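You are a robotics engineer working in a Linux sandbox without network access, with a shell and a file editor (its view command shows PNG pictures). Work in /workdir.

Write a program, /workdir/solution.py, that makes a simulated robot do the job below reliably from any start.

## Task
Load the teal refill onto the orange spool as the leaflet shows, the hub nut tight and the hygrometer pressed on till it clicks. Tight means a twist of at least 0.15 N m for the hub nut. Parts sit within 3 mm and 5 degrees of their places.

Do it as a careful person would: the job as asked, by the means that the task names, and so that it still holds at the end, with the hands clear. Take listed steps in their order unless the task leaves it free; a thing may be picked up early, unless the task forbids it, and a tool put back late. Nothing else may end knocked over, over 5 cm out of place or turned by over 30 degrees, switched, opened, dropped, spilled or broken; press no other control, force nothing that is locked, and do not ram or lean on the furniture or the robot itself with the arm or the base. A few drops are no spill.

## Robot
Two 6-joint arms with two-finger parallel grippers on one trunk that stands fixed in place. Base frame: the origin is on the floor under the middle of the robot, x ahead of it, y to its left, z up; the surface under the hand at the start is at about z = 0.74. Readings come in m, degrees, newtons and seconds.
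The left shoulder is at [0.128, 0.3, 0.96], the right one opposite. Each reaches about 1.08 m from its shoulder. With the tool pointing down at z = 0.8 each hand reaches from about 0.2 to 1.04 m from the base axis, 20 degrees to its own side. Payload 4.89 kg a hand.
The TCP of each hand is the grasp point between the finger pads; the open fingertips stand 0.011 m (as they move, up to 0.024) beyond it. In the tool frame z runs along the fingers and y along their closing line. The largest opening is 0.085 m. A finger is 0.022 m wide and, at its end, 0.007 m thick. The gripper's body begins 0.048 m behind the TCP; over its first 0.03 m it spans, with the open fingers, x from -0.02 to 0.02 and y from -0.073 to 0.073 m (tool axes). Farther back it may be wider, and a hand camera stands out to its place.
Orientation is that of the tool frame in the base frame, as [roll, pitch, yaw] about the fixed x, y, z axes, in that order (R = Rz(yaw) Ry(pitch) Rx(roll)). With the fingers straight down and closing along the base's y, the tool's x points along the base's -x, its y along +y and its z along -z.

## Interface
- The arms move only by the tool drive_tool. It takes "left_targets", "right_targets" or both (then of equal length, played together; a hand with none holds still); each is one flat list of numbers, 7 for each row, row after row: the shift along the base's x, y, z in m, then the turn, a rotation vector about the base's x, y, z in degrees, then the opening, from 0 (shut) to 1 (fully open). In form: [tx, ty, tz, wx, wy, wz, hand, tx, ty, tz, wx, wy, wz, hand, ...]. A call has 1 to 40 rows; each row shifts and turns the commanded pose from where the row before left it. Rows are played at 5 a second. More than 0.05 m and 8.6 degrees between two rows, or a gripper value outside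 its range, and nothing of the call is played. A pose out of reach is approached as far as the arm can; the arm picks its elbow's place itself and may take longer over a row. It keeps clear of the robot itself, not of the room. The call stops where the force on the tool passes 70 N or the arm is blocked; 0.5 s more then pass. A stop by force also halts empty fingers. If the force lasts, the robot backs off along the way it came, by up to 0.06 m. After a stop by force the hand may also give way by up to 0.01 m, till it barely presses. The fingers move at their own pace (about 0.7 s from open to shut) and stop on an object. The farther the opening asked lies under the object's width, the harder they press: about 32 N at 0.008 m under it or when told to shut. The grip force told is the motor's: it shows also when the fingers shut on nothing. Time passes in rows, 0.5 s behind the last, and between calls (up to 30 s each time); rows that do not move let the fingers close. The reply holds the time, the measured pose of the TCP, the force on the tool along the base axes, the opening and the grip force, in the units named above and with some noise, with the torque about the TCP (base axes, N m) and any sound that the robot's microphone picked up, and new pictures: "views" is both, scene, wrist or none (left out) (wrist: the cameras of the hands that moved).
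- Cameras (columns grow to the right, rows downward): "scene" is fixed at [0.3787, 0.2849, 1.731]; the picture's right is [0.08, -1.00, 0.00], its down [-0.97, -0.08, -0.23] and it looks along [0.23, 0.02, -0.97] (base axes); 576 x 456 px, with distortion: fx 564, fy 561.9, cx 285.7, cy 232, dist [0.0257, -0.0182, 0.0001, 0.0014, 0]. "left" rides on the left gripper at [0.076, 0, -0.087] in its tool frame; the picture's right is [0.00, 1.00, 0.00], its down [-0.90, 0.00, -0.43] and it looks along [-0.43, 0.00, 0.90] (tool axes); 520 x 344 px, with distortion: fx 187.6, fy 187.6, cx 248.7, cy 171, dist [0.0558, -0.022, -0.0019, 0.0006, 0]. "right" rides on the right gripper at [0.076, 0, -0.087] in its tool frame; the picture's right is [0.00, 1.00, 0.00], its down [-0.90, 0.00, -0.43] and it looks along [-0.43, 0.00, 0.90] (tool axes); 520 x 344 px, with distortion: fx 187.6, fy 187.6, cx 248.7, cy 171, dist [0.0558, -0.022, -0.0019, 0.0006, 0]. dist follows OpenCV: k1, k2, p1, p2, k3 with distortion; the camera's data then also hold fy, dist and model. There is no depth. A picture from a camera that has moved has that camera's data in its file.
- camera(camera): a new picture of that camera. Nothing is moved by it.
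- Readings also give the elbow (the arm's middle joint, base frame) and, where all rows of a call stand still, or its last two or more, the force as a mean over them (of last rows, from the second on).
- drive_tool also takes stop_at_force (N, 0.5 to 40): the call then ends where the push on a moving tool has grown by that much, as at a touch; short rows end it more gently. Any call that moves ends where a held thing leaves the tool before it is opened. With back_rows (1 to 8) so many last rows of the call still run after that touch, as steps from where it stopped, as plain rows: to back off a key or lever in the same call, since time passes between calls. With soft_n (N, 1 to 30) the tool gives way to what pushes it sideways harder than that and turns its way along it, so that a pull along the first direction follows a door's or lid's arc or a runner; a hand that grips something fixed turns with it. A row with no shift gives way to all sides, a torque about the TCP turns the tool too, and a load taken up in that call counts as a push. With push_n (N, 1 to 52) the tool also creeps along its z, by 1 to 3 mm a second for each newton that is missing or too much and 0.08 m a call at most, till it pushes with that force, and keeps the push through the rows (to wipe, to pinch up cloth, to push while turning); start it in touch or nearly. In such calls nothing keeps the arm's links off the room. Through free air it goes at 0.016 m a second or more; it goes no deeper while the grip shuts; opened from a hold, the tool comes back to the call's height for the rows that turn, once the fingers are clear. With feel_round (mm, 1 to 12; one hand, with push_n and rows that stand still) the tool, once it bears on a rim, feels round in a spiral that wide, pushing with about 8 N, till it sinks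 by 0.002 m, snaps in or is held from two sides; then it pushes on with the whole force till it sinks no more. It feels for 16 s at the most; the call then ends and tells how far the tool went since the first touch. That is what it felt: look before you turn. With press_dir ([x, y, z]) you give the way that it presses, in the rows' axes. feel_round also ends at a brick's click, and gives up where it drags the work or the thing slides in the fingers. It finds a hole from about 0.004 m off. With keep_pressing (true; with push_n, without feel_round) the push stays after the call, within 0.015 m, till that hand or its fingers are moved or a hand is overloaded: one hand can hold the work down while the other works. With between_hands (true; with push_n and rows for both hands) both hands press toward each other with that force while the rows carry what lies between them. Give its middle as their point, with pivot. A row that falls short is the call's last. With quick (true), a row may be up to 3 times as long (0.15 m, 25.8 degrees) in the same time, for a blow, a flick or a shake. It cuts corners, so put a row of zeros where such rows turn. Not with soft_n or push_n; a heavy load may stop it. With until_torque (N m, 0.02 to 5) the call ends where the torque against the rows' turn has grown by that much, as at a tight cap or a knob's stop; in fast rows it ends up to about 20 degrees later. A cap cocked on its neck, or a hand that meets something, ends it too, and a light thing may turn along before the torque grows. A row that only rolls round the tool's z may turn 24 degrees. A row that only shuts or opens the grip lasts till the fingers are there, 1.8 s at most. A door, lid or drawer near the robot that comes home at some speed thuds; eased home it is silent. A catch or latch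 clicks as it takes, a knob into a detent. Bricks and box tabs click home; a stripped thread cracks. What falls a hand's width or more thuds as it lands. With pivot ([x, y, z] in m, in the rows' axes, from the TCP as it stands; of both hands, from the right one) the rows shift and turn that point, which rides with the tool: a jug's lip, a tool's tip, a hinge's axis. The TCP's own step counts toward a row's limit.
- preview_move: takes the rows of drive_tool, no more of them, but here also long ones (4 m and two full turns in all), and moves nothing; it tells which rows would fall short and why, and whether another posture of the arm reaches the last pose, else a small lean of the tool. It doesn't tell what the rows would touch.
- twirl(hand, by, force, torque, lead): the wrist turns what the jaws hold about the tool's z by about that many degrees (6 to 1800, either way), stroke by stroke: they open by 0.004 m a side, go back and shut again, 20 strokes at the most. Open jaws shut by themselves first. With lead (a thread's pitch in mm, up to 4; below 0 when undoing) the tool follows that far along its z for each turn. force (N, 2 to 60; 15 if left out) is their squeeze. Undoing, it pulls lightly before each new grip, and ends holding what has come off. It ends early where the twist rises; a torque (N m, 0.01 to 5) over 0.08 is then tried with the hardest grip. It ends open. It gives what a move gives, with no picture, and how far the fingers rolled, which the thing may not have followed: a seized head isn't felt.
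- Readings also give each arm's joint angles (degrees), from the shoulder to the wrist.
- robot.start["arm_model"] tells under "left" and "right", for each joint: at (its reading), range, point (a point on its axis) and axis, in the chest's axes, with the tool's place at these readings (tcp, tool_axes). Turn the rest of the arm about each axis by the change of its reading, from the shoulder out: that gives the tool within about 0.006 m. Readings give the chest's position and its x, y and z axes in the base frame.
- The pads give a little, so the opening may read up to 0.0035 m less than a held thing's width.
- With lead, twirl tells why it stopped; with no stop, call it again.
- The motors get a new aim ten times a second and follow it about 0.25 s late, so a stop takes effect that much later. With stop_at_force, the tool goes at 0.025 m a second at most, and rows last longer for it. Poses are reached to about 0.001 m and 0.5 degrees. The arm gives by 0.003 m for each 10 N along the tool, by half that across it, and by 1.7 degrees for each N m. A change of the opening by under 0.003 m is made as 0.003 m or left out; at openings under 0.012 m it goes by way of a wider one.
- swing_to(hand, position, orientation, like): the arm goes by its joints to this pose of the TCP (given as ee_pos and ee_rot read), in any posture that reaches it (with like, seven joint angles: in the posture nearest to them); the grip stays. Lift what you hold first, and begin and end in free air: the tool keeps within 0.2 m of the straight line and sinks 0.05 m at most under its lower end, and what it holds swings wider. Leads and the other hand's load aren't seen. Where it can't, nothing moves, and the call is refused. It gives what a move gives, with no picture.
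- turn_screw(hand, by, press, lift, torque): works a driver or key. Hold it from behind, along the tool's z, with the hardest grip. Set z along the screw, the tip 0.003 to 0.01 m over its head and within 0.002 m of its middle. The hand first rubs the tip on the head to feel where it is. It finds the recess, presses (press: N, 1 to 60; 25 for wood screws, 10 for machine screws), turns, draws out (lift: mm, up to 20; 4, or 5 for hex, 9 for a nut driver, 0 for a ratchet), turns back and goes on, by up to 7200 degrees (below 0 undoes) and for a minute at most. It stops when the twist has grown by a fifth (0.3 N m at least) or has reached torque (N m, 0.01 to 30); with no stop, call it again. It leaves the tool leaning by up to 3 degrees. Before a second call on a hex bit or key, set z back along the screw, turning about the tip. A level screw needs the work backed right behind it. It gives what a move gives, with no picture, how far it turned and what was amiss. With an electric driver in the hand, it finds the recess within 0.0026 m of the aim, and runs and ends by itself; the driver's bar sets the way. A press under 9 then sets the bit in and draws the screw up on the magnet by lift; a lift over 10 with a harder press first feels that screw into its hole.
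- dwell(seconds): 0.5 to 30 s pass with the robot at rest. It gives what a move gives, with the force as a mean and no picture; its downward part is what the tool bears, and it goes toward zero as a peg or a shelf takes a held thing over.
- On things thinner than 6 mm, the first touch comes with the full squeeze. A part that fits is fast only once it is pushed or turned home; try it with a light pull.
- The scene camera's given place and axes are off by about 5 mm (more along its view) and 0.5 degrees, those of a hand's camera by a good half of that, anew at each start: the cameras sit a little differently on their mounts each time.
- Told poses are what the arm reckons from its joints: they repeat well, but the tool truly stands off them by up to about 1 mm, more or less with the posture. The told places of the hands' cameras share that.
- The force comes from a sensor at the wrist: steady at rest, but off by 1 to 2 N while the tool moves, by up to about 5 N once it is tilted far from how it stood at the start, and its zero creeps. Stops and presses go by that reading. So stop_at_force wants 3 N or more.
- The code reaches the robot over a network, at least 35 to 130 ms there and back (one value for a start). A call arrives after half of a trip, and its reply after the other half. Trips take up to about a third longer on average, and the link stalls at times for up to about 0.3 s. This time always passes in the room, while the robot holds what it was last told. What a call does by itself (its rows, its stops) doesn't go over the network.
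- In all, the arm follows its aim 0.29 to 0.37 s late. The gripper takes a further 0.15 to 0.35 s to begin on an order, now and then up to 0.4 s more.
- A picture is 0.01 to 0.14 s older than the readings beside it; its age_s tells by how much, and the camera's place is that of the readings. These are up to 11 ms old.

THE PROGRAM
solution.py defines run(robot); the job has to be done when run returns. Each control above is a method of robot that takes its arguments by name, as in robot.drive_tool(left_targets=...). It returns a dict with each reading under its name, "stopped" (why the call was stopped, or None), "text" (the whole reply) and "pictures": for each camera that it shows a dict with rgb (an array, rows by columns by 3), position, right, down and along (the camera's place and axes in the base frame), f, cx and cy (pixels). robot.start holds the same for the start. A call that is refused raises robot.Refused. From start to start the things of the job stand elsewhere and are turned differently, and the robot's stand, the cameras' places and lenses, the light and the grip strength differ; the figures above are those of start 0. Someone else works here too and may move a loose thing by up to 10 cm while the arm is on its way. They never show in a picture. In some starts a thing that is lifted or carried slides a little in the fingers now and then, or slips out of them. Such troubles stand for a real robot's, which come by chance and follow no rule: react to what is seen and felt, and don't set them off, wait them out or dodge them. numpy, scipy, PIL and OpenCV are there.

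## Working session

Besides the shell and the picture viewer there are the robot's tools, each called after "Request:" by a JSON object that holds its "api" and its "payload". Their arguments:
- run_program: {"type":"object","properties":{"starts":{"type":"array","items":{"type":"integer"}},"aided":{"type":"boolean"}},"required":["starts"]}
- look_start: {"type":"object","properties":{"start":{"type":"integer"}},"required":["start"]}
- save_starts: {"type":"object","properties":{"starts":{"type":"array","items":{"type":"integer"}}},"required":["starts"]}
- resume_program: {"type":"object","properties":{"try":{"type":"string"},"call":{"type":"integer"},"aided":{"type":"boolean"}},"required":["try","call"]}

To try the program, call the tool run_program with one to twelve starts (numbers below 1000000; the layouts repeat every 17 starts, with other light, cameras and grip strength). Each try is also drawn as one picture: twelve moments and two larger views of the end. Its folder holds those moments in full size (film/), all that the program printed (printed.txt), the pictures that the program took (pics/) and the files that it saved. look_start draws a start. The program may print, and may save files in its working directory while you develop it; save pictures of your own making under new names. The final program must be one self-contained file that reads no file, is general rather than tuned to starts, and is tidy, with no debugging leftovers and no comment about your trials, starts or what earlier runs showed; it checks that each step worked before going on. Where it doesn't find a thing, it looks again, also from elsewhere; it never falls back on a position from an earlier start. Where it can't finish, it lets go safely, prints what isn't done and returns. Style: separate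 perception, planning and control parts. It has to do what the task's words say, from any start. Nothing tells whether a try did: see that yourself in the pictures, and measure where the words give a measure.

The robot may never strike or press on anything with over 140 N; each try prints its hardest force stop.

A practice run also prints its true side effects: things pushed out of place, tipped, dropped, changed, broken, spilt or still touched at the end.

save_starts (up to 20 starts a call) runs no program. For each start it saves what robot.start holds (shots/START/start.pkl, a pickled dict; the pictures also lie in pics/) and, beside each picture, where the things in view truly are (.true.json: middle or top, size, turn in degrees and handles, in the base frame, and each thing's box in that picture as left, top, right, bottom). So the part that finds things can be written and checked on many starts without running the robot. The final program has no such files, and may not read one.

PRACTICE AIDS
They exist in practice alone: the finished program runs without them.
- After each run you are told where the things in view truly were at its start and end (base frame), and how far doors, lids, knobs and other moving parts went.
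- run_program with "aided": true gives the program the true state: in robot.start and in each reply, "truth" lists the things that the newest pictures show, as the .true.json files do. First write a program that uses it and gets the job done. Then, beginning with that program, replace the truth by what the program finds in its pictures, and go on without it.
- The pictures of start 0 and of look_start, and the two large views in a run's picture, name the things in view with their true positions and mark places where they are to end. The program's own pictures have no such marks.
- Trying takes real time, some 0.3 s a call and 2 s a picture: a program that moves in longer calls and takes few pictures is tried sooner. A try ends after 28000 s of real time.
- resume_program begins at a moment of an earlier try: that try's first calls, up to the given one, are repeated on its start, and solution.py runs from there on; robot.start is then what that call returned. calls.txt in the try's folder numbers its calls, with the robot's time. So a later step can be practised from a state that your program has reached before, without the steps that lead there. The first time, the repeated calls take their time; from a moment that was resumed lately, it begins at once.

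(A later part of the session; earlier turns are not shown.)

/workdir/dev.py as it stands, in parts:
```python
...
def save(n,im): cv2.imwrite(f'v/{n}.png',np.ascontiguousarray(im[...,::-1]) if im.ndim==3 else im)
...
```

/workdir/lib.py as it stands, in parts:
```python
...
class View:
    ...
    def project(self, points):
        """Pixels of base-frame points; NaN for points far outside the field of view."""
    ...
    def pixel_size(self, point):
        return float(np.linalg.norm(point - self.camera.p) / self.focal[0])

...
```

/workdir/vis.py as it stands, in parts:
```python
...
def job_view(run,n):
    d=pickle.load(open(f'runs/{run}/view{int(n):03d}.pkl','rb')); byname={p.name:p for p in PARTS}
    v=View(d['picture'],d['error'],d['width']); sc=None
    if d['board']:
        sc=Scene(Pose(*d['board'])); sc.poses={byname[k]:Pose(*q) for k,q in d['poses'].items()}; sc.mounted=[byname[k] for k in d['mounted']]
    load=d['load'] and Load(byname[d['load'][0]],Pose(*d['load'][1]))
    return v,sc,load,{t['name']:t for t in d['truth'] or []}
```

Request:
{"api": "run_program", "payload": {"starts": [71,72,73,74,75,76,77,78]}}

```text
start 71: the program ran to its end; ended at 383 s after 160 calls; force stops 0; side effects: none; picture: runs/022_start71/film.png
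truly, at the start (base frame, m): lower spool half middle [0.425, 0.219, 0.784], turned -2.0 degrees; filament refill middle [0.432, 0.417, 0.769], turned -109.0 degrees; upper spool half middle [0.63, 0.49, 0.759], turned 55.0 degrees; desiccant pod middle [0.656, 0.174, 0.791], turned 2.0 degrees; hub nut middle [0.626, 0.335, 0.755], turned -95.0 degrees; hygrometer middle [0.602, 0.263, 0.757], turned 107.0 degrees; extruder driver middle [0.52, 0.08, 0.766], turned -90.0 degrees; axis driver middle [0.52, 0.024, 0.766], turned 90.0 degrees; axis driver middle [0.578, 0.08, 0.766], turned 90.0 degrees; extruder driver middle [0.578, 0.024, 0.766], turned -90.0 degrees; axis driver middle [0.636, 0.08, 0.766], turned -90.0 degrees; axis driver middle [0.636, 0.024, 0.766], turned -90.0 degrees; control board middle [0.526, -0.152, 0.776], turned -90.0 degrees; electronics board middle [0.568, -0.152, 0.749], turned -90.0 degrees; spool board middle [0.557, 0.364, 0.744], turned -95.0 degrees; fan bridge middle [0.65, -0.152, 0.755], turned -90.0 degrees
truly, at the end (base frame, m): lower spool half middle [0.427, 0.218, 0.784], turned -9.0 degrees; filament refill middle [0.428, 0.218, 0.773], turned -111.0 degrees; upper spool half middle [0.428, 0.218, 0.798], turned -8.0 degrees; desiccant pod middle [0.427, 0.219, 0.795], turned 17.0 degrees; hub nut middle [0.427, 0.218, 0.815], turned -158.0 degrees; hygrometer middle [0.427, 0.219, 0.839], turned 112.0 degrees; spool board middle [0.557, 0.364, 0.744], turned -95.0 degrees; computer module middle [0.51, -0.324, 0.765], turned -90.0 degrees; extruder driver middle [0.52, 0.08, 0.766], turned -90.0 degrees; axis driver middle [0.578, 0.08, 0.766], turned 90.0 degrees; blade fuse middle [0.57, -0.302, 0.761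], turned -90.0 degrees; control board middle [0.526, -0.152, 0.776], turned -90.0 degrees; radio module middle [0.51, -0.398, 0.763], turned -90.0 degrees; blade fuse middle [0.57, -0.357, 0.761], turned -90.0 degrees; axis driver middle [0.52, 0.024, 0.766], turned 90.0 degrees; axis driver middle [0.636, 0.08, 0.766], turned -90.0 degrees
mount the desiccant pod: stopped in row 7 (left hand): the held thing left the tool; the commanded pose is now the measured one
The spool is loaded.

start 72: the program ran to its end; ended at 418 s after 160 calls; force stops 0; side effects: none; picture: runs/022_start72/film.png
truly, at the start (base frame, m): lower spool half middle [0.511, 0.25, 0.784], turned -153.0 degrees; filament refill middle [0.541, 0.419, 0.769], turned -91.0 degrees; upper spool half middle [0.706, 0.472, 0.759], turned -92.0 degrees; desiccant pod middle [0.695, 0.276, 0.791], turned -120.0 degrees; hub nut middle [0.682, 0.346, 0.755], turned 8.0 degrees; hygrometer middle [0.762, 0.189, 0.757], turned 178.0 degrees; axis driver middle [0.57, 0.024, 0.766], turned 90.0 degrees; extruder driver middle [0.57, 0.08, 0.766], turned -90.0 degrees; extruder driver middle [0.628, 0.024, 0.766], turned -90.0 degrees; axis driver middle [0.628, 0.08, 0.766], turned 90.0 degrees; axis driver middle [0.686, 0.024, 0.766], turned -90.0 degrees; axis driver middle [0.686, 0.08, 0.766], turned -90.0 degrees; control board middle [0.576, -0.152, 0.776], turned -90.0 degrees; electronics board middle [0.618, -0.152, 0.749], turned -90.0 degrees; fan bridge middle [0.7, -0.152, 0.755], turned -90.0 degrees; spool board middle [0.628, 0.363, 0.744], turned -92.0 degrees
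truly, at the end (base frame, m): lower spool half middle [0.517, 0.247, 0.784], turned -155.0 degrees; filament refill middle [0.517, 0.247, 0.773], turned -120.0 degrees; upper spool half middle [0.517, 0.247, 0.798], turned -154.0 degrees; desiccant pod middle [0.517, 0.248, 0.795], turned -107.0 degrees; hub nut middle [0.517, 0.247, 0.815], turned -2.0 degrees; hygrometer middle [0.517, 0.248, 0.839], turned -164.0 degrees; spool board middle [0.628, 0.363, 0.744], turned -92.0 degrees; extruder driver middle [0.57, 0.08, 0.766], turned -90.0 degrees; axis driver middle [0.628, 0.08, 0.766], turned 90.0 degrees; computer module middle [0.56, -0.324, 0.765], turned -90.0 degrees; axis driver middle [0.686, 0.08, 0.766], turned -90.0 degrees; axis driver middle [0.57, 0.024, 0.766], turned 90.0 degrees; control board middle [0.576, -0.152, 0.776], turned -90.0 degrees; radio module middle [0.56, -0.398, 0.763], turned -90.0 degrees; extruder driver middle [0.628, 0.024, 0.766], turned -90.0 degrees; blade fuse middle [0.62, -0.302, 0.761], turned -90.0 degrees
mount the hygrometer: stopped in row 4 (left hand): the held thing left the tool; the commanded pose is now the measured one
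The spool is loaded.

start 73: the program ran to its end; ended at 381 s after 157 calls; force stops 0; side effects: none; picture: runs/022_start73/film.png
truly, at the start (base frame, m): lower spool half middle [0.526, 0.295, 0.784], turned -90.0 degrees; filament refill middle [0.455, 0.467, 0.769], turned 48.0 degrees; upper spool half middle [0.665, 0.533, 0.759], turned -90.0 degrees; desiccant pod middle [0.682, 0.29, 0.791], turned -175.0 degrees; hub nut middle [0.705, 0.376, 0.755], turned -78.0 degrees; hygrometer middle [0.594, 0.419, 0.757], turned -178.0 degrees; axis driver middle [0.52, 0.074, 0.766], turned 90.0 degrees; extruder driver middle [0.52, 0.13, 0.766], turned -90.0 degrees; extruder driver middle [0.578, 0.074, 0.766], turned -90.0 degrees; axis driver middle [0.578, 0.13, 0.766], turned 90.0 degrees; control board middle [0.526, -0.102, 0.776], turned -90.0 degrees; spool board middle [0.591, 0.42, 0.744], turned -90.0 degrees; axis driver middle [0.636, 0.074, 0.766], turned -90.0 degrees; axis driver middle [0.636, 0.13, 0.766], turned -90.0 degrees; electronics board middle [0.568, -0.102, 0.749], turned -90.0 degrees
truly, at the end (base frame, m): lower spool half middle [0.529, 0.293, 0.784], turned -95.0 degrees; filament refill middle [0.53, 0.293, 0.773], turned 47.0 degrees; upper spool half middle [0.53, 0.293, 0.798], turned -168.0 degrees; desiccant pod middle [0.529, 0.293, 0.795], turned -176.0 degrees; hub nut middle [0.529, 0.293, 0.815], turned -165.0 degrees; hygrometer middle [0.529, 0.293, 0.839], turned 178.0 degrees; spool board middle [0.592, 0.42, 0.744], turned -90.0 degrees; computer module middle [0.51, -0.274, 0.765], turned -90.0 degrees; extruder driver middle [0.52, 0.13, 0.766], turned -90.0 degrees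; axis driver middle [0.578, 0.13, 0.766], turned 90.0 degrees; radio module middle [0.51, -0.348, 0.763], turned -90.0 degrees; blade fuse middle [0.57, -0.252, 0.761], turned -90.0 degrees; blade fuse middle [0.57, -0.307, 0.761], turned -90.0 degrees; axis driver middle [0.636, 0.13, 0.766], turned -90.0 degrees; axis driver middle [0.52, 0.074, 0.766], turned 90.0 degrees; control board middle [0.526, -0.102, 0.776], turned -90.0 degrees
mount the upper spool half: the upper spool half has moved
The spool is loaded.

start 74: the program ran to its end; ended at 385 s after 148 calls; force stops 0; side effects: none; picture: runs/022_start74/film.png
truly, at the start (base frame, m): lower spool half middle [0.506, 0.336, 0.784], turned -85.0 degrees; filament refill middle [0.429, 0.494, 0.769], turned -107.0 degrees; upper spool half middle [0.625, 0.585, 0.759], turned -85.0 degrees; desiccant pod middle [0.705, 0.33, 0.791], turned -32.0 degrees; hub nut middle [0.614, 0.453, 0.755], turned -167.0 degrees; hygrometer middle [0.69, 0.415, 0.757], turned -93.0 degrees; axis driver middle [0.52, 0.124, 0.766], turned 90.0 degrees; extruder driver middle [0.578, 0.124, 0.766], turned -90.0 degrees; control board middle [0.526, -0.052, 0.776], turned -90.0 degrees; extruder driver middle [0.52, 0.18, 0.766], turned -90.0 degrees; spool board middle [0.561, 0.467, 0.744], turned -85.0 degrees; axis driver middle [0.578, 0.18, 0.766], turned 90.0 degrees; electronics board middle [0.568, -0.052, 0.749], turned -90.0 degrees; axis driver middle [0.636, 0.124, 0.766], turned -90.0 degrees; axis driver middle [0.636, 0.18, 0.766], turned -90.0 degrees; fan bridge middle [0.65, -0.052, 0.755], turned -90.0 degrees
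truly, at the end (base frame, m): lower spool half middle [0.507, 0.338, 0.784], turned -85.0 degrees; filament refill middle [0.507, 0.338, 0.773], turned -104.0 degrees; upper spool half middle [0.508, 0.338, 0.798], turned -121.0 degrees; desiccant pod middle [0.507, 0.337, 0.795], turned -25.0 degrees; hub nut middle [0.507, 0.338, 0.815], turned 140.0 degrees; hygrometer middle [0.507, 0.337, 0.839], turned -90.0 degrees; spool board middle [0.561, 0.467, 0.744], turned -85.0 degrees; extruder driver middle [0.52, 0.18, 0.766], turned -90.0 degrees; computer module middle [0.51, -0.224, 0.765], turned -90.0 degrees; radio module middle [0.51, -0.298, 0.763], turned -90.0 degrees; axis driver middle [0.578, 0.18, 0.766], turned 90.0 degrees; blade fuse middle [0.57, -0.257, 0.761], turned -90.0 degrees; blade fuse middle [0.57, -0.202, 0.761], turned -90.0 degrees; axis driver middle [0.52, 0.124, 0.766], turned 90.0 degrees; axis driver middle [0.636, 0.18, 0.766], turned -90.0 degrees; blower middle [0.528, -0.397, 0.764], turned -90.0 degrees
The spool is loaded.

start 75: the program ran to its end; ended at 368 s after 146 calls; force stops 0; side effects: none; picture: runs/022_start75/film.png
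truly, at the start (base frame, m): lower spool half middle [0.59, 0.232, 0.784], turned -88.0 degrees; filament refill middle [0.502, 0.426, 0.769], turned -67.0 degrees; upper spool half middle [0.723, 0.473, 0.759], turned -88.0 degrees; desiccant pod middle [0.79, 0.346, 0.791], turned 100.0 degrees; hub nut middle [0.725, 0.339, 0.755], turned -88.0 degrees; hygrometer middle [0.731, 0.258, 0.757], turned -88.0 degrees; axis driver middle [0.57, 0.024, 0.766], turned 90.0 degrees; extruder driver middle [0.628, 0.024, 0.766], turned -90.0 degrees; extruder driver middle [0.57, 0.08, 0.766], turned -90.0 degrees; axis driver middle [0.628, 0.08, 0.766], turned 90.0 degrees; axis driver middle [0.686, 0.024, 0.766], turned -90.0 degrees; axis driver middle [0.686, 0.08, 0.766], turned -90.0 degrees; control board middle [0.576, -0.152, 0.776], turned -90.0 degrees; electronics board middle [0.618, -0.152, 0.749], turned -90.0 degrees; fan bridge middle [0.7, -0.152, 0.755], turned -90.0 degrees; control board leaflet middle [0.852, -0.152, 0.873], turned -90.0 degrees
truly, at the end (base frame, m): lower spool half middle [0.593, 0.233, 0.784], turned -93.0 degrees; filament refill middle [0.593, 0.233, 0.773], turned -76.0 degrees; upper spool half middle [0.593, 0.233, 0.798], turned -165.0 degrees; desiccant pod middle [0.593, 0.233, 0.795], turned 95.0 degrees; hub nut middle [0.593, 0.233, 0.815], turned -149.0 degrees; hygrometer middle [0.593, 0.233, 0.839], turned -96.0 degrees; spool board middle [0.653, 0.359, 0.744], turned -88.0 degrees; extruder driver middle [0.57, 0.08, 0.766], turned -90.0 degrees; axis driver middle [0.628, 0.08, 0.766], turned 90.0 degrees; axis driver middle [0.686, 0.08, 0.766], turned -90.0 degrees; computer module middle [0.56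, -0.324, 0.765], turned -90.0 degrees; axis driver middle [0.57, 0.024, 0.766], turned 90.0 degrees; extruder driver middle [0.628, 0.024, 0.766], turned -90.0 degrees; control board middle [0.576, -0.152, 0.776], turned -90.0 degrees; radio module middle [0.56, -0.398, 0.763], turned -90.0 degrees; axis driver middle [0.686, 0.024, 0.766], turned -90.0 degrees
The spool is loaded.

start 76: the program ran to its end; ended at 503 s after 191 calls; force stops 0; side effects: none; picture: runs/022_start76/film.png
truly, at the start (base frame, m): lower spool half middle [0.585, 0.244, 0.784], turned -92.0 degrees; filament refill middle [0.514, 0.419, 0.769], turned 46.0 degrees; upper spool half middle [0.732, 0.477, 0.759], turned -92.0 degrees; desiccant pod middle [0.791, 0.098, 0.757], turned 0.0 degrees; hub nut middle [0.752, 0.347, 0.755], turned -155.0 degrees; hygrometer middle [0.706, 0.244, 0.757], turned -163.0 degrees; extruder driver middle [0.57, 0.08, 0.766], turned -90.0 degrees; axis driver middle [0.57, 0.024, 0.766], turned 90.0 degrees; axis driver middle [0.628, 0.08, 0.766], turned 90.0 degrees; extruder driver middle [0.628, 0.024, 0.766], turned -90.0 degrees; axis driver middle [0.686, 0.08, 0.766], turned -90.0 degrees; axis driver middle [0.686, 0.024, 0.766], turned -90.0 degrees; control board middle [0.576, -0.152, 0.776], turned -90.0 degrees; electronics board middle [0.618, -0.152, 0.749], turned -90.0 degrees; fan bridge middle [0.7, -0.152, 0.755], turned -90.0 degrees; control board leaflet middle [0.852, -0.152, 0.873], turned -90.0 degrees
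truly, at the end (base frame, m): lower spool half middle [0.584, 0.238, 0.784], turned -95.0 degrees; filament refill middle [0.583, 0.238, 0.773], turned 53.0 degrees; upper spool half middle [0.584, 0.238, 0.798], turned -24.0 degrees; desiccant pod middle [0.583, 0.238, 0.795], turned 86.0 degrees; hub nut middle [0.584, 0.238, 0.815], turned 148.0 degrees; hygrometer middle [0.583, 0.238, 0.839], turned -155.0 degrees; spool board middle [0.655, 0.367, 0.744], turned -92.0 degrees; extruder driver middle [0.57, 0.08, 0.766], turned -90.0 degrees; axis driver middle [0.628, 0.08, 0.766], turned 90.0 degrees; computer module middle [0.56, -0.324, 0.765], turned -90.0 degrees; axis driver middle [0.686, 0.08, 0.766], turned -90.0 degrees; axis driver middle [0.57, 0.024, 0.766], turned 90.0 degrees; extruder driver middle [0.628, 0.024, 0.766], turned -90.0 degrees; control board middle [0.576, -0.152, 0.776], turned -90.0 degrees; radio module middle [0.56, -0.398, 0.763], turned -90.0 degrees; blade fuse middle [0.62, -0.302, 0.761], turned -90.0 degrees
The spool is loaded.

start 77: the program ran to its end; ended at 349 s after 147 calls; force stops 0; side effects: none; picture: runs/022_start77/film.png
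truly, at the start (base frame, m): lower spool half middle [0.525, 0.332, 0.784], turned 96.0 degrees; filament refill middle [0.469, 0.51, 0.769], turned -73.0 degrees; upper spool half middle [0.659, 0.577, 0.759], turned -90.0 degrees; desiccant pod middle [0.66, 0.274, 0.791], turned 81.0 degrees; hub nut middle [0.657, 0.443, 0.755], turned -90.0 degrees; hygrometer middle [0.691, 0.358, 0.757], turned 171.0 degrees; control board middle [0.526, -0.052, 0.776], turned -90.0 degrees; extruder driver middle [0.578, 0.124, 0.766], turned -90.0 degrees; axis driver middle [0.52, 0.124, 0.766], turned 90.0 degrees; electronics board middle [0.568, -0.052, 0.749], turned -90.0 degrees; axis driver middle [0.636, 0.124, 0.766], turned -90.0 degrees; fan bridge middle [0.65, -0.052, 0.755], turned -90.0 degrees; control board leaflet middle [0.802, -0.052, 0.873], turned -90.0 degrees; axis driver middle [0.578, 0.18, 0.766], turned 90.0 degrees; extruder driver middle [0.52, 0.18, 0.766], turned -90.0 degrees; spool board middle [0.585, 0.465, 0.744], turned -90.0 degrees
truly, at the end (base frame, m): lower spool half middle [0.527, 0.332, 0.784], turned 84.0 degrees; filament refill middle [0.527, 0.332, 0.773], turned -77.0 degrees; upper spool half middle [0.527, 0.332, 0.798], turned -167.0 degrees; desiccant pod middle [0.527, 0.332, 0.795], turned 85.0 degrees; hub nut middle [0.527, 0.332, 0.815], turned -152.0 degrees; hygrometer middle [0.527, 0.332, 0.839], turned 171.0 degrees; spool board middle [0.585, 0.465, 0.744], turned -90.0 degrees; computer module middle [0.51, -0.224, 0.765], turned -90.0 degrees; extruder driver middle [0.52, 0.18, 0.766], turned -90.0 degrees; radio module middle [0.51, -0.298, 0.763], turned -90.0 degrees; axis driver middle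 [0.578, 0.18, 0.766], turned 90.0 degrees; blade fuse middle [0.57, -0.257, 0.761], turned -90.0 degrees; blade fuse middle [0.57, -0.202, 0.761], turned -90.0 degrees; axis driver middle [0.636, 0.18, 0.766], turned -90.0 degrees; axis driver middle [0.52, 0.124, 0.766], turned 90.0 degrees; blower middle [0.528, -0.397, 0.764], turned -90.0 degrees
The spool is loaded.

start 78: the program ran to its end; ended at 378 s after 148 calls; force stops 0; side effects: none; picture: runs/022_start78/film.png
truly, at the start (base frame, m): lower spool half middle [0.557, 0.303, 0.784], turned 141.0 degrees; filament refill middle [0.524, 0.488, 0.769], turned 83.0 degrees; upper spool half middle [0.71, 0.559, 0.759], turned 117.0 degrees; desiccant pod middle [0.777, 0.152, 0.782], turned -3.0 degrees; hub nut middle [0.762, 0.237, 0.755], turned 0.0 degrees; hygrometer middle [0.765, 0.371, 0.757], turned 135.0 degrees; axis driver middle [0.57, 0.074, 0.766], turned 90.0 degrees; extruder driver middle [0.57, 0.13, 0.766], turned -90.0 degrees; extruder driver middle [0.628, 0.074, 0.766], turned -90.0 degrees; axis driver middle [0.628, 0.13, 0.766], turned 90.0 degrees; control board middle [0.576, -0.102, 0.776], turned -90.0 degrees; axis driver middle [0.686, 0.074, 0.766], turned -90.0 degrees; axis driver middle [0.686, 0.13, 0.766], turned -90.0 degrees; electronics board middle [0.618, -0.102, 0.749], turned -90.0 degrees; spool board middle [0.653, 0.42, 0.744], turned -90.0 degrees; fan bridge middle [0.7, -0.102, 0.755], turned -90.0 degrees
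truly, at the end (base frame, m): lower spool half middle [0.554, 0.304, 0.784], turned 134.0 degrees; filament refill middle [0.555, 0.305, 0.773], turned 61.0 degrees; upper spool half middle [0.554, 0.305, 0.798], turned 25.0 degrees; desiccant pod middle [0.554, 0.304, 0.795], turned 62.0 degrees; hub nut middle [0.554, 0.304, 0.815], turned -34.0 degrees; hygrometer middle [0.554, 0.304, 0.839], turned 139.0 degrees; spool board middle [0.653, 0.42, 0.744], turned -90.0 degrees; extruder driver middle [0.57, 0.13, 0.766], turned -90.0 degrees; axis driver middle [0.628, 0.13, 0.766], turned 90.0 degrees; computer module middle [0.56, -0.274, 0.765], turned -90.0 degrees; axis driver middle [0.686, 0.13, 0.766], turned -90.0 degrees; radio module middle [0.56, -0.348, 0.763], turned -90.0 degrees; axis driver middle [0.57, 0.074, 0.766], turned 90.0 degrees; extruder driver middle [0.628, 0.074, 0.766], turned -90.0 degrees; blade fuse middle [0.62, -0.252, 0.761], turned -90.0 degrees; blade fuse middle [0.62, -0.307, 0.761], turned -90.0 degrees
The spool is loaded.
```

```bash
cd /workdir; cat sm.sh tr.sh vis.py t18.py
```

```text
#!/bin/bash
# sm.sh NNN : one line per start of a run
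for r in runs/$1_*; do echo "${r#runs/}: $(cat $r/printed.txt | sed 's/stopped in row.*left the tool.*/SLIP/; s/mount the //; s/ spool half//g; s/desiccant //g; s/filament //g' | tr '\n' '|' | cut -c1-400) T=$(grep '^stroke' $r/trace.txt | tail -1 | awk '{print $4}') n=$(grep -c '^stroke' $r/trace.txt) $(grep -o 'heard: [a-z]*' $r/trace.txt | sed 's/heard: //' | tr '\n' ' ')"; done
#!/bin/bash
# tr.sh run from-pattern [lines]: condensed trace
sed -n "/$2/,\$p" runs/$1/trace.txt | grep -v '^    ' | sed 's/true tilt/tt/; s/ spool half//; s/desiccant //; s/filament //; s/firm\/slid/fs/' | cut -c1-165 | head -${3:-40}
from lib import *
from dev import *
def load(run,n): return pickle.load(open(f'runs/{run}/{n}.pkl','rb'))
def tpose(part,t):
    return upright([t['centre'][0],t['centre'][1],t['centre'][2]-part.height/2],t['yaw'])
def tr(r): return {t['name']:t for t in r['truth']}
def draw(view,part,pose,others=(),size=420,cover=True):
    e=visible_edges(view,part,pose,others); px=view.project(e.points)
    c=view.project(part.centre(pose)); rad=max(part.radius,part.height/2)*1.45/view.pixel_size(part.centre(pose))
    k=size/(2*rad); M=np.array([[-k,0,size/2+k*c[0]],[0,-k,size/2+k*c[1]]])
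    im=np.clip(view.rgb/255,0,1)**0.7*255
    if cover: im[...,2]+=view.covered*40
    im=cv2.warpAffine(np.clip(im,0,255).astype(np.uint8),M,(size,size),flags=cv2.INTER_CUBIC)
    if len(px):
        off,st=measure_edges(view,e,2)
        for p,o,s in zip(px,off,st):
            q=M@np.append(p,1); cv2.circle(im,(int(round(q[0])),int(round(q[1]))),1,(0,255,0) if abs(o)<0.7 and s>0.5 else (255,0,0),-1)
    return im
import glob
def survey(i):
    o=pickle.load(open(glob.glob(f'runs/01[12]_start{i}/survey.pkl')[0],'rb')); T={}
    for r in o: T.update(tr(r))
    return [View(r['pictures']['left'],None,0.085) for r in o[:4]],[View(r['pictures']['scene']) for r in o[4:]],T
def u8(v): return np.clip(v.rgb,0,255).astype(np.uint8)
def job_view(run,n):
    d=pickle.load(open(f'runs/{run}/view{int(n):03d}.pkl','rb')); byname={p.name:p for p in PARTS}
    v=View(d['picture'],d['error'],d['width']); sc=None
    if d['board']:
        sc=Scene(Pose(*d['board'])); sc.poses={byname[k]:Pose(*q) for k,q in d['poses'].items()}; sc.mounted=[byname[k] for k in d['mounted']]
    load=d['load'] and Load(byname[d['load'][0]],Pose(*d['load'][1]))
    return v,sc,load,{t['name']:t for t in d['truth'] or []}
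import pickle,sys,numpy as np
from PIL import Image
ims=[]
for n in sys.argv[2:]:
    d=pickle.load(open(f'runs/{sys.argv[1]}/view{int(n):03d}.pkl','rb'))
    ims.append(np.asarray(d['picture']['rgb'])[...,:3])
rows=[np.hstack(ims[i:i+2]+[np.zeros_like(ims[0])]*(2-len(ims[i:i+2]))) for i in range(0,len(ims),2)]
Image.fromarray(np.vstack(rows).astype(np.uint8)).save('v/x.png')
```

```bash
cd /workdir && rm -rf bak22 && cp -r src bak22 && ./sm.sh 022 && for r in runs/0{1[3-9],22}_*; do grep -H -B2 -A1 "left the tool" $r/trace.txt 2>/dev/null | cut -c1-200 | sed 's/runs.//; s/.trace.txt//'; done
```

```text
022_start71: pod: SLIP|The spool is loaded.| T=T0.31 n=5 snap 
022_start72: hygrometer: SLIP|The spool is loaded.| T=T0.40 n=5 snap 
022_start73: upper: the upper has moved|The spool is loaded.| T=T0.28 n=5 snap 
022_start74: The spool is loaded.| T=T0.40 n=5 snap 
022_start75: The spool is loaded.| T=T0.37 n=5 snap 
022_start76: The spool is loaded.| T=T0.40 n=5 snap 
022_start77: The spool is loaded.| T=T0.30 n=5 snap 
022_start78: The spool is loaded.| T=T0.33 n=5 snap 
015_start14-    128.6 l [0.4493, 0.5345, 0.7975] y-5 l0.4 F [-0.3, -0.2, 0.4] T 0.03 w 0.0472 0.1 {'stop_at_force': 4.0}
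015_start14-    130.2 l [0.4491, 0.5344, 0.7975] y-5 l0.3 F [-0.7, -0.2, 0.2] T 0.07 w 0.0236 22.3 
015_start14:    132.0 l [0.4493, 0.5343, 0.8181] y-5 l0.3 F [-0.2, 0.1, 0.1] T 0.01 w 0.0 17.4  stopped in row 7 (left hand): the held thing left the tool; the commanded pose is now the
015_start14-    133.3 l [0.4494, 0.5344, 0.8181] y-5 l0.3 F [-0.3, -0.1, 0.1] T 0.01 w 0.006 0.0 
--
015_start14-    200.6 l [0.6471, 0.5741, 0.8026] y82 l15.2 F [-1.0, 0.1, -1.4] T -0.01 w 0.054 22.7 
015_start14-release [0.4541 0.3662 0.8216] y16 l15 o0.074 c0.03
015_start14:    202.9 l [0.5847, 0.5461, 0.8884] y64 l13.2 F [-0.3, 0.0, -0.1] T 0.02 w 0.0 16.3  heard: thud stopped in row 8 (left hand): the held thing left the tool; the commanded p
015_start14-    204.4 l [0.5848, 0.5462, 0.8884] y64 l13.3 F [-0.4, 0.4, -0.5] T 0.02 w 0.006 0.0 
--
015_start14-release [0.4566 0.3664 0.828 ] y-6 l12 o0.074 c0.00
015_start14-    263.9 l [0.4566, 0.366, 0.8684] y-5 l11.5 F [0.5, 0.6, -0.2] T 0.01 w 0.0532 21.1 
015_start14:    266.2 l [0.4569, 0.3668, 0.8407] y-6 l11.7 F [0.3, 1.5, 1.4] T 0.03 w 0.0384 22.3 {'stop_at_force': 8.0} stopped in row 8 (left hand): the held thing left the tool; the 
015_start14-    268.2 l [0.4568, 0.3664, 0.841] y-6 l11.7 F [0.7, 0.0, 0.3] T 0.02 w 0.0444 0.0 
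019_start55-    87.7 l [0.5571, 0.3694, 0.7971] y19 l0.1 F [1.4, 0.5, 0.8] T 0.02 w 0.0231 36.6 
019_start55-    89.9 l [0.557, 0.3689, 0.8172] y19 l0.2 F [0.0, 0.1, -3.8] T -0.01 w 0.0231 36.5 
019_start55:    91.4 l [0.5506, 0.359, 0.9009] y15 l0.4 F [0.3, 0.9, -0.2] T 0.02 w 0.0 29.7  stopped in row 5 (left hand): the held thing left the tool; the commanded pose is now the m
019_start55-    93.0 l [0.5504, 0.3588, 0.9008] y14 l0.4 F [0.5, 0.4, 0.1] T -0.01 w 0.0061 0.0 
019_start58-    83.4 l [0.5047, 0.3751, 0.7976] y3 l0.2 F [1.1, -0.5, -0.5] T 0.02 w 0.0474 0.0 {'stop_at_force': 4.0}
019_start58-    85.2 l [0.5047, 0.3751, 0.7977] y2 l0.2 F [1.1, -1.2, -0.9] T 0.0 w 0.0233 39.5 
019_start58:    86.9 l [0.505, 0.3754, 0.8179] y3 l0.2 F [0.9, 0.1, -0.5] T -0.02 w 0.0 29.1  stopped in row 7 (left hand): the held thing left the tool; the commanded pose is now the m
019_start58-    88.5 l [0.5049, 0.3754, 0.8178] y3 l0.2 F [1.2, 0.1, -0.4] T -0.02 w 0.0059 0.0 
019_start61-    127.0 l [0.7073, 0.553, 0.7828] y70 l30.2 F [-0.2, -0.8, -0.3] T -0.01 w 0.0539 23.4 
019_start61-    129.2 l [0.7071, 0.553, 0.8027] y69 l30.2 F [-0.6, -0.7, -1.4] T -0.05 w 0.0539 23.7 
019_start61:    132.3 l [0.6827, 0.4957, 0.8918] y32 l22.8 F [0.0, 0.1, -0.6] T -0.04 w 0.0 17.9  heard: thud stopped in row 12 (left hand): the held thing left the tool; the commanded 
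019_start61-    133.8 l [0.6826, 0.4957, 0.8916] y32 l22.8 F [0.3, -0.2, -0.6] T -0.01 w 0.0059 0.0 
022_start71-    285.7 l [0.6551, 0.1734, 0.8355] y0 l0.1 F [0.5, 0.3, 0.9] T 0.01 w 0.0548 0.0 {'stop_at_force': 4.0}
022_start71-    287.4 l [0.6551, 0.1734, 0.8356] y0 l0.1 F [0.3, 0.2, 0.9] T 0.01 w 0.0307 31.6 
022_start71:    289.8 l [0.656, 0.1741, 0.8598] y0 l0.1 F [0.6, 0.1, 0.3] T 0.0 w 0.0 24.7  stopped in row 7 (left hand): the held thing left the tool; the commanded pose is now the mea
022_start71-    291.2 l [0.656, 0.1741, 0.8598] y0 l0.1 F [0.4, 0.0, 0.3] T 0.0 w 0.006 0.1 
022_start72-    343.5 l [0.762, 0.1891, 0.7754] y-2 l0.3 F [-0.1, -0.8, 0.5] T -0.02 w 0.0387 35.0 
022_start72-    345.7 l [0.762, 0.189, 0.795] y-2 l0.3 F [0.0, -0.9, -0.5] T -0.01 w 0.0387 34.9 
022_start72:    347.1 l [0.7617, 0.189, 0.8679] y-2 l0.3 F [0.7, -0.4, -0.3] T -0.03 w 0.0 1.5  stopped in row 4 (left hand): the held thing left the tool; the commanded pose is now the
022_start72-    348.6 l [0.7617, 0.1891, 0.8682] y-2 l0.3 F [0.9, -0.5, -0.5] T -0.03 w 0.0059 0.0 
```

```bash
cd /workdir && for s in 57 64 53 66 63 68; do echo "== $s"; cat runs/021_start$s/printed.txt | cut -c1-150 | grep -v injected | head -12; done; ./tr.sh 021_start64 "DROP hygro" 14; ./tr.sh 021_start68 "DROP hygro" 14; ./tr.sh 021_start66 "DROP desic" 10
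```

```text
== 57
DROP filament refill [0.488 0.494 0.906] ([0.462, 0.467, 0.769], 0)
DROP upper spool half [0.501 0.334 0.846] ([0.506, 0.335, 0.798], 0)
DROP hub nut [0.526 0.359 0.877] ([0.585, 0.424, 0.755], 180)
could not mount the hub nut
Not done: hub nut, desiccant pod, hygrometer
== 64
mount the filament refill: stopped in row 4 (left hand): the held thing left the tool; the commanded pose is now the measured one
DROP filament refill [0.538 0.288 0.956] ([0.54, 0.321, 0.775], 5)
DROP upper spool half [0.657 0.446 0.888] ([0.694, 0.477, 0.759], 0)
DROP hub nut [0.588 0.255 0.877] ([0.619, 0.275, 0.775], 54)
DROP desiccant pod [0.684 0.185 0.941] ([0.707, 0.171, 0.791], 0)
DROP hygrometer [0.544 0.284 0.9  ] ([0.652, 0.297, 0.757], 180)
mount the hygrometer: the fingers did not get round the hygrometer
mount the hygrometer: the hygrometer is out of reach
mount the hygrometer: the fingers did not get round the hygrometer
mount the hygrometer: the hygrometer has moved
mount the hygrometer: the fingers did not get round the hygrometer
mount the hygrometer: the fingers did not get round the hygrometer
== 53
DROP filament refill [0.493 0.345 0.906] ([0.496, 0.379, 0.774], 5)
DROP upper spool half [0.49  0.286 0.862] ([0.477, 0.396, 0.78], 22)
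DROP hub nut [0.544 0.289 0.877] ([0.647, 0.321, 0.755], 180)
could not mount the hub nut
Not done: hub nut, desiccant pod, hygrometer
== 66
DROP filament refill [0.529 0.404 0.902] ([0.522, 0.447, 0.769], 0)
DROP upper spool half [0.645 0.44  0.891] ([0.702, 0.469, 0.759], 0)
DROP hub nut [0.496 0.233 0.879] ([0.514, 0.24, 0.816], 30)
DROP desiccant pod [0.532 0.318 0.946] ([0.588, 0.356, 0.788], 131)
mount the desiccant pod: the desiccant pod cannot be mounted as it is held
mount the desiccant pod: the desiccant pod cannot be mounted as it is held
mount the desiccant pod: the desiccant pod cannot be mounted as it is held
DROP hygrometer [0.751 0.284 0.881] ([0.776, 0.28, 0.757], 0)
could not mount the hygrometer
Not done: hygrometer
== 63
DROP filament refill [0.673 0.28  0.906] ([0.672, 0.355, 0.771], 2)
DROP upper spool half [0.676 0.226 0.887] ([0.712, 0.338, 0.778], 20)
DROP hub nut [0.631 0.195 0.881] ([0.654, 0.207, 0.817], 33)
mount the hub nut: the fingers did not get round the hub nut
DROP desiccant pod [0.777 0.234 0.943] ([0.857, 0.124, 0.755], 90)
mount the desiccant pod: stopped in row 6 (left hand): the held thing left the tool; the commanded pose is now the measured one
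mount the desiccant pod: stopped in row 7 (left hand): the held thing left the tool; the commanded pose is now the measured one
DROP hygrometer [0.77  0.275 0.89 ] ([0.782, 0.304, 0.757], 180)
mount the hygrometer: the fingers did not get round the hygrometer
mount the hygrometer: the hygrometer is not in sight
mount the hygrometer: the hygrometer has moved
mount the hygrometer: the fingers did not get round the hygrometer
== 68
mount the filament refill: the filament refill has moved
DROP filament refill [0.512 0.384 0.903] ([0.394, 0.397, 0.76], 0)
mount the upper spool half: stopped in row 5 (left hand): the held thing left the tool; the commanded pose is now the measured one
DROP upper spool half [0.723 0.478 0.89 ] ([0.726, 0.482, 0.759], 0)
DROP hub nut [0.58  0.219 0.879] ([0.61, 0.245, 0.816], 31)
DROP desiccant pod [0.707 0.272 0.883] ([0.728, 0.226, 0.764], 90)
mount the desiccant pod: stopped in row 9 (left hand): the held thing left the tool; the commanded pose is now the measured one
mount the desiccant pod: stopped in row 6 (left hand): the held thing left the tool; the commanded pose is now the measured one
DROP hygrometer [0.587 0.225 0.871] ([0.569, 0.3, 0.769], 122)
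mount the hygrometer: the hygrometer has moved
mount the hygrometer: the hygrometer is not in sight
mount the hygrometer: the spool is not in sight
DROP hygrometer
[67] locate hygrometer q0.01 n160 c[0.5438 0.2837 0.8046] tilt 0.0 yaw -96 | ERR [-108.2  -13.3   47.6] tt 180 yaw -12.0
[67] near hygrometer q0.29 n51 c[0.5438 0.2291 0.8282] tilt 40.0 yaw 6 | ERR [-108.2  -67.9   71.2] tt 180 yaw -12.0
[69] locate hygrometer q0.21 n22 c[0.5472 0.2329 0.8263] tilt 36.8 yaw 64 | ERR [-104.8  -64.1   69.3] tt 180 yaw -12.0
[69] near hygrometer q0.30 n48 c[0.5416 0.2295 0.8328] tilt 33.3 yaw 9 | ERR [-110.4  -67.5   75.8] tt 180 yaw -12.0
[71] locate hygrometer q0.44 n39 c[0.5433 0.2374 0.8264] tilt 61.9 yaw 18 | ERR [-108.7  -59.6   69.4] tt 180 yaw -12.0
[73] locate hygrometer q0.44 n66 c[0.5424 0.2394 0.8238] tilt 35.9 yaw 29 | ERR [-109.6  -57.6   66.8] tt 180 yaw -12.0
grasp [0.5488 0.2345 0.8425] y-70 l22 o0.063 c0.30
[76] seated hygrometer q0.30 n52 c[0.5411 0.2392 0.8204] tilt 35.9 yaw 28 vs exp [  4.5   6.3 -18.5] 35.9 | ERR [-110.9  -57.8   63.4] tt 180 yaw -12.0
[78] locate hygrometer q0.34 n21 c[0.5444 0.2373 0.8158] tilt 66.8 yaw 27 | ERR [-107.6  -59.7   58.8] tt 180 yaw -12.0
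[80] locate hygrometer q0.39 n23 c[0.5451 0.2351 0.8149] tilt 92.7 yaw 37 | ERR [-106.9  -61.9   57.9] tt 180 yaw -12.0
grasp 
grasp 
[82] seated hygrometer q0.00 n10 c[0.5454 0.235  0.8149] tilt 92.7 yaw 37 vs exp [  8.6   2.1 -24. ] 92.7 | ERR [-106.6  -62.    57.9] tt 180 yaw -12.0
DROP hygrometer
[96] seated hygrometer q0.16 n94 c[0.5867 0.2249 0.8376] tilt 0.0 yaw 3 vs exp [-0.5 -0.7 -1.3] 0.0 | ERR [ 17.7 -75.1  68.6] tt 122 yaw -171.0
[98] locate hygrometer q0.43 n53 c[0.5912 0.2251 0.8321] tilt 19.4 yaw -2 | ERR [ 22.2 -74.9  63.1] tt 122 yaw -171.0
[100] locate hygrometer q0.48 n47 c[0.5919 0.2244 0.829 ] tilt 23.1 yaw 1 | ERR [ 22.9 -75.6  60. ] tt 122 yaw -171.0
grasp [0.5881 0.2288 0.8468] y-39 l18 o0.063 c0.16
[103] seated hygrometer q0.34 n28 c[0.5918 0.223  0.8248] tilt 0.0 yaw 61 vs exp [  4.7  -2.4 -14.1] 0.0 | ERR [ 22.8 -77.   55.8] tt 122 yaw -171.0
[105] locate hygrometer q0.12 n126 c[0.5896 0.222  0.8388] tilt 0.0 yaw 67 | ERR [ 20.6 -78.   69.8] tt 122 yaw -171.0
[105] near hygrometer q0.32 n56 c[0.5869 0.2315 0.8393] tilt 31.4 yaw -10 | ERR [ 17.9 -68.5  70.3] tt 122 yaw -171.0
[107] locate hygrometer q0.29 n75 c[0.5915 0.2301 0.836 ] tilt 71.0 yaw 16 | ERR [ 22.5 -69.9  67. ] tt 122 yaw -171.0
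[107] near hygrometer q0.34 n55 c[0.5863 0.23   0.8386] tilt 32.9 yaw -8 | ERR [ 17.3 -70.   69.6] tt 122 yaw -171.0
[109] locate hygrometer q0.28 n119 c[0.5873 0.2327 0.8354] tilt 72.1 yaw 81 | ERR [ 18.3 -67.3  66.4] tt 122 yaw -171.0
[109] near hygrometer q0.32 n52 c[0.5872 0.2295 0.8371] tilt 33.3 yaw -9 | ERR [ 18.2 -70.5  68.1] tt 122 yaw -171.0
[111] locate hygrometer q0.30 n37 c[0.5914 0.2254 0.8299] tilt 58.9 yaw -50 | ERR [ 22.4 -74.6  60.9] tt 122 yaw -171.0
[111] near hygrometer q0.31 n49 c[0.5878 0.2201 0.8327] tilt 34.1 yaw 5 | ERR [ 18.8 -79.9  63.7] tt 122 yaw -171.0
DROP pod
[49] locate pod q0.02 n109 c[0.5339 0.3182 0.8387] tilt 0.0 yaw -0 | ERR [-54.1 -37.8  50.7] tt 131 yaw 152.0
[49] near pod q0.53 n96 c[0.5891 0.3577 0.7845] tilt 49.1 yaw -67 | ERR [ 1.1  1.7 -3.5] tt 131 yaw 152.0
[51] locate pod q0.67 n282 c[0.5872 0.3568 0.7884] tilt 48.0 yaw -96 | ERR [-0.8  0.8  0.4] tt 131 yaw 152.0
[53] locate pod q0.56 n559 c[0.5873 0.3567 0.7878] tilt 48.2 yaw -97 | ERR [-0.7  0.7 -0.2] tt 131 yaw 152.0
grasp [0.5722 0.3289 0.823 ] y54 l33 o0.054 c0.34
[55] held pod q0.33 n125 c[0.5303 0.3192 0.9131] tilt 2.0 yaw -150 vs exp [-1.6  0.4 12.2] 1.9 fs 0.00/0.33 | ERR [-1.7  1.2 12.1] tt 179 yaw 100.0
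[55] spool lower q0.34 n275 c[0.5339 0.2692 0.7845] tilt 0.0 yaw -15 | ERR [0.9 1.2 0.5] tt 0 yaw -87.0
release 
release [0.6763 0.3694 0.8254] y-0 l17 o0.050 c0.00
```

```bash
cd /workdir && cat > t33.py <<'E'
# crops of a part (by truth) in saved views: t33.py name run:n ...
from vis import *
import sys
name=sys.argv[1]; ims=[]
for a in sys.argv[2:]:
    run,n=a.split(':'); v,sc,load,T=job_view(run,n)
    if name not in T: print(a,'no truth'); continue
    t=T[name]; c=v.project(np.array(t['centre'])); rad=0.05/v.pixel_size(np.array(t['centre'])); size=260
    k=size/(2*rad); M=np.array([[-k,0,size/2+k*c[0]],[0,-k,size/2+k*c[1]]])
    im=np.clip(v.rgb/255,0,1)**0.7*255
    ims.append(cv2.warpAffine(im.astype(np.uint8),M,(size,size),flags=cv2.INTER_CUBIC)); print(a,{k:x for k,x in t.items() if k not in('box',)})
while len(ims)%4: ims.append(ims[0]*0)
from PIL import Image
Image.fromarray(np.vstack([np.hstack(ims[i:i+4]) for i in range(0,len(ims),4)])).save('v/x.png')
E
python t33.py hygrometer 021_start64:66 021_start64:67 021_start64:70 021_start64:72 021_start68:97 021_start68:98 021_start68:99 021_start68:100
```

```text
021_start64:66 {'name': 'hygrometer', 'centre': [0.652, 0.297, 0.757], 'size': [0.039, 0.039, 0.016], 'yaw': -12.0, 'tilt': 180, 'foot_top_z': [0.749, 0.765]}
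021_start64:67 {'name': 'hygrometer', 'centre': [0.652, 0.297, 0.757], 'size': [0.039, 0.039, 0.016], 'yaw': -12.0, 'tilt': 180, 'foot_top_z': [0.749, 0.765]}
021_start64:70 {'name': 'hygrometer', 'centre': [0.652, 0.297, 0.757], 'size': [0.039, 0.039, 0.016], 'yaw': -12.0, 'tilt': 180, 'foot_top_z': [0.749, 0.765]}
021_start64:72 {'name': 'hygrometer', 'centre': [0.652, 0.297, 0.757], 'size': [0.039, 0.039, 0.016], 'yaw': -12.0, 'tilt': 180, 'foot_top_z': [0.749, 0.765]}
021_start68:97 {'name': 'hygrometer', 'centre': [0.569, 0.3, 0.769], 'size': [0.039, 0.039, 0.016], 'yaw': -171.0, 'tilt': 122, 'foot_top_z': [0.744, 0.794]}
021_start68:98 {'name': 'hygrometer', 'centre': [0.569, 0.3, 0.769], 'size': [0.039, 0.039, 0.016], 'yaw': -171.0, 'tilt': 122, 'foot_top_z': [0.744, 0.794]}
021_start68:99 {'name': 'hygrometer', 'centre': [0.569, 0.3, 0.769], 'size': [0.039, 0.039, 0.016], 'yaw': -171.0, 'tilt': 122, 'foot_top_z': [0.744, 0.794]}
021_start68:100 {'name': 'hygrometer', 'centre': [0.569, 0.3, 0.769], 'size': [0.039, 0.039, 0.016], 'yaw': -171.0, 'tilt': 122, 'foot_top_z': [0.744, 0.794]}
```

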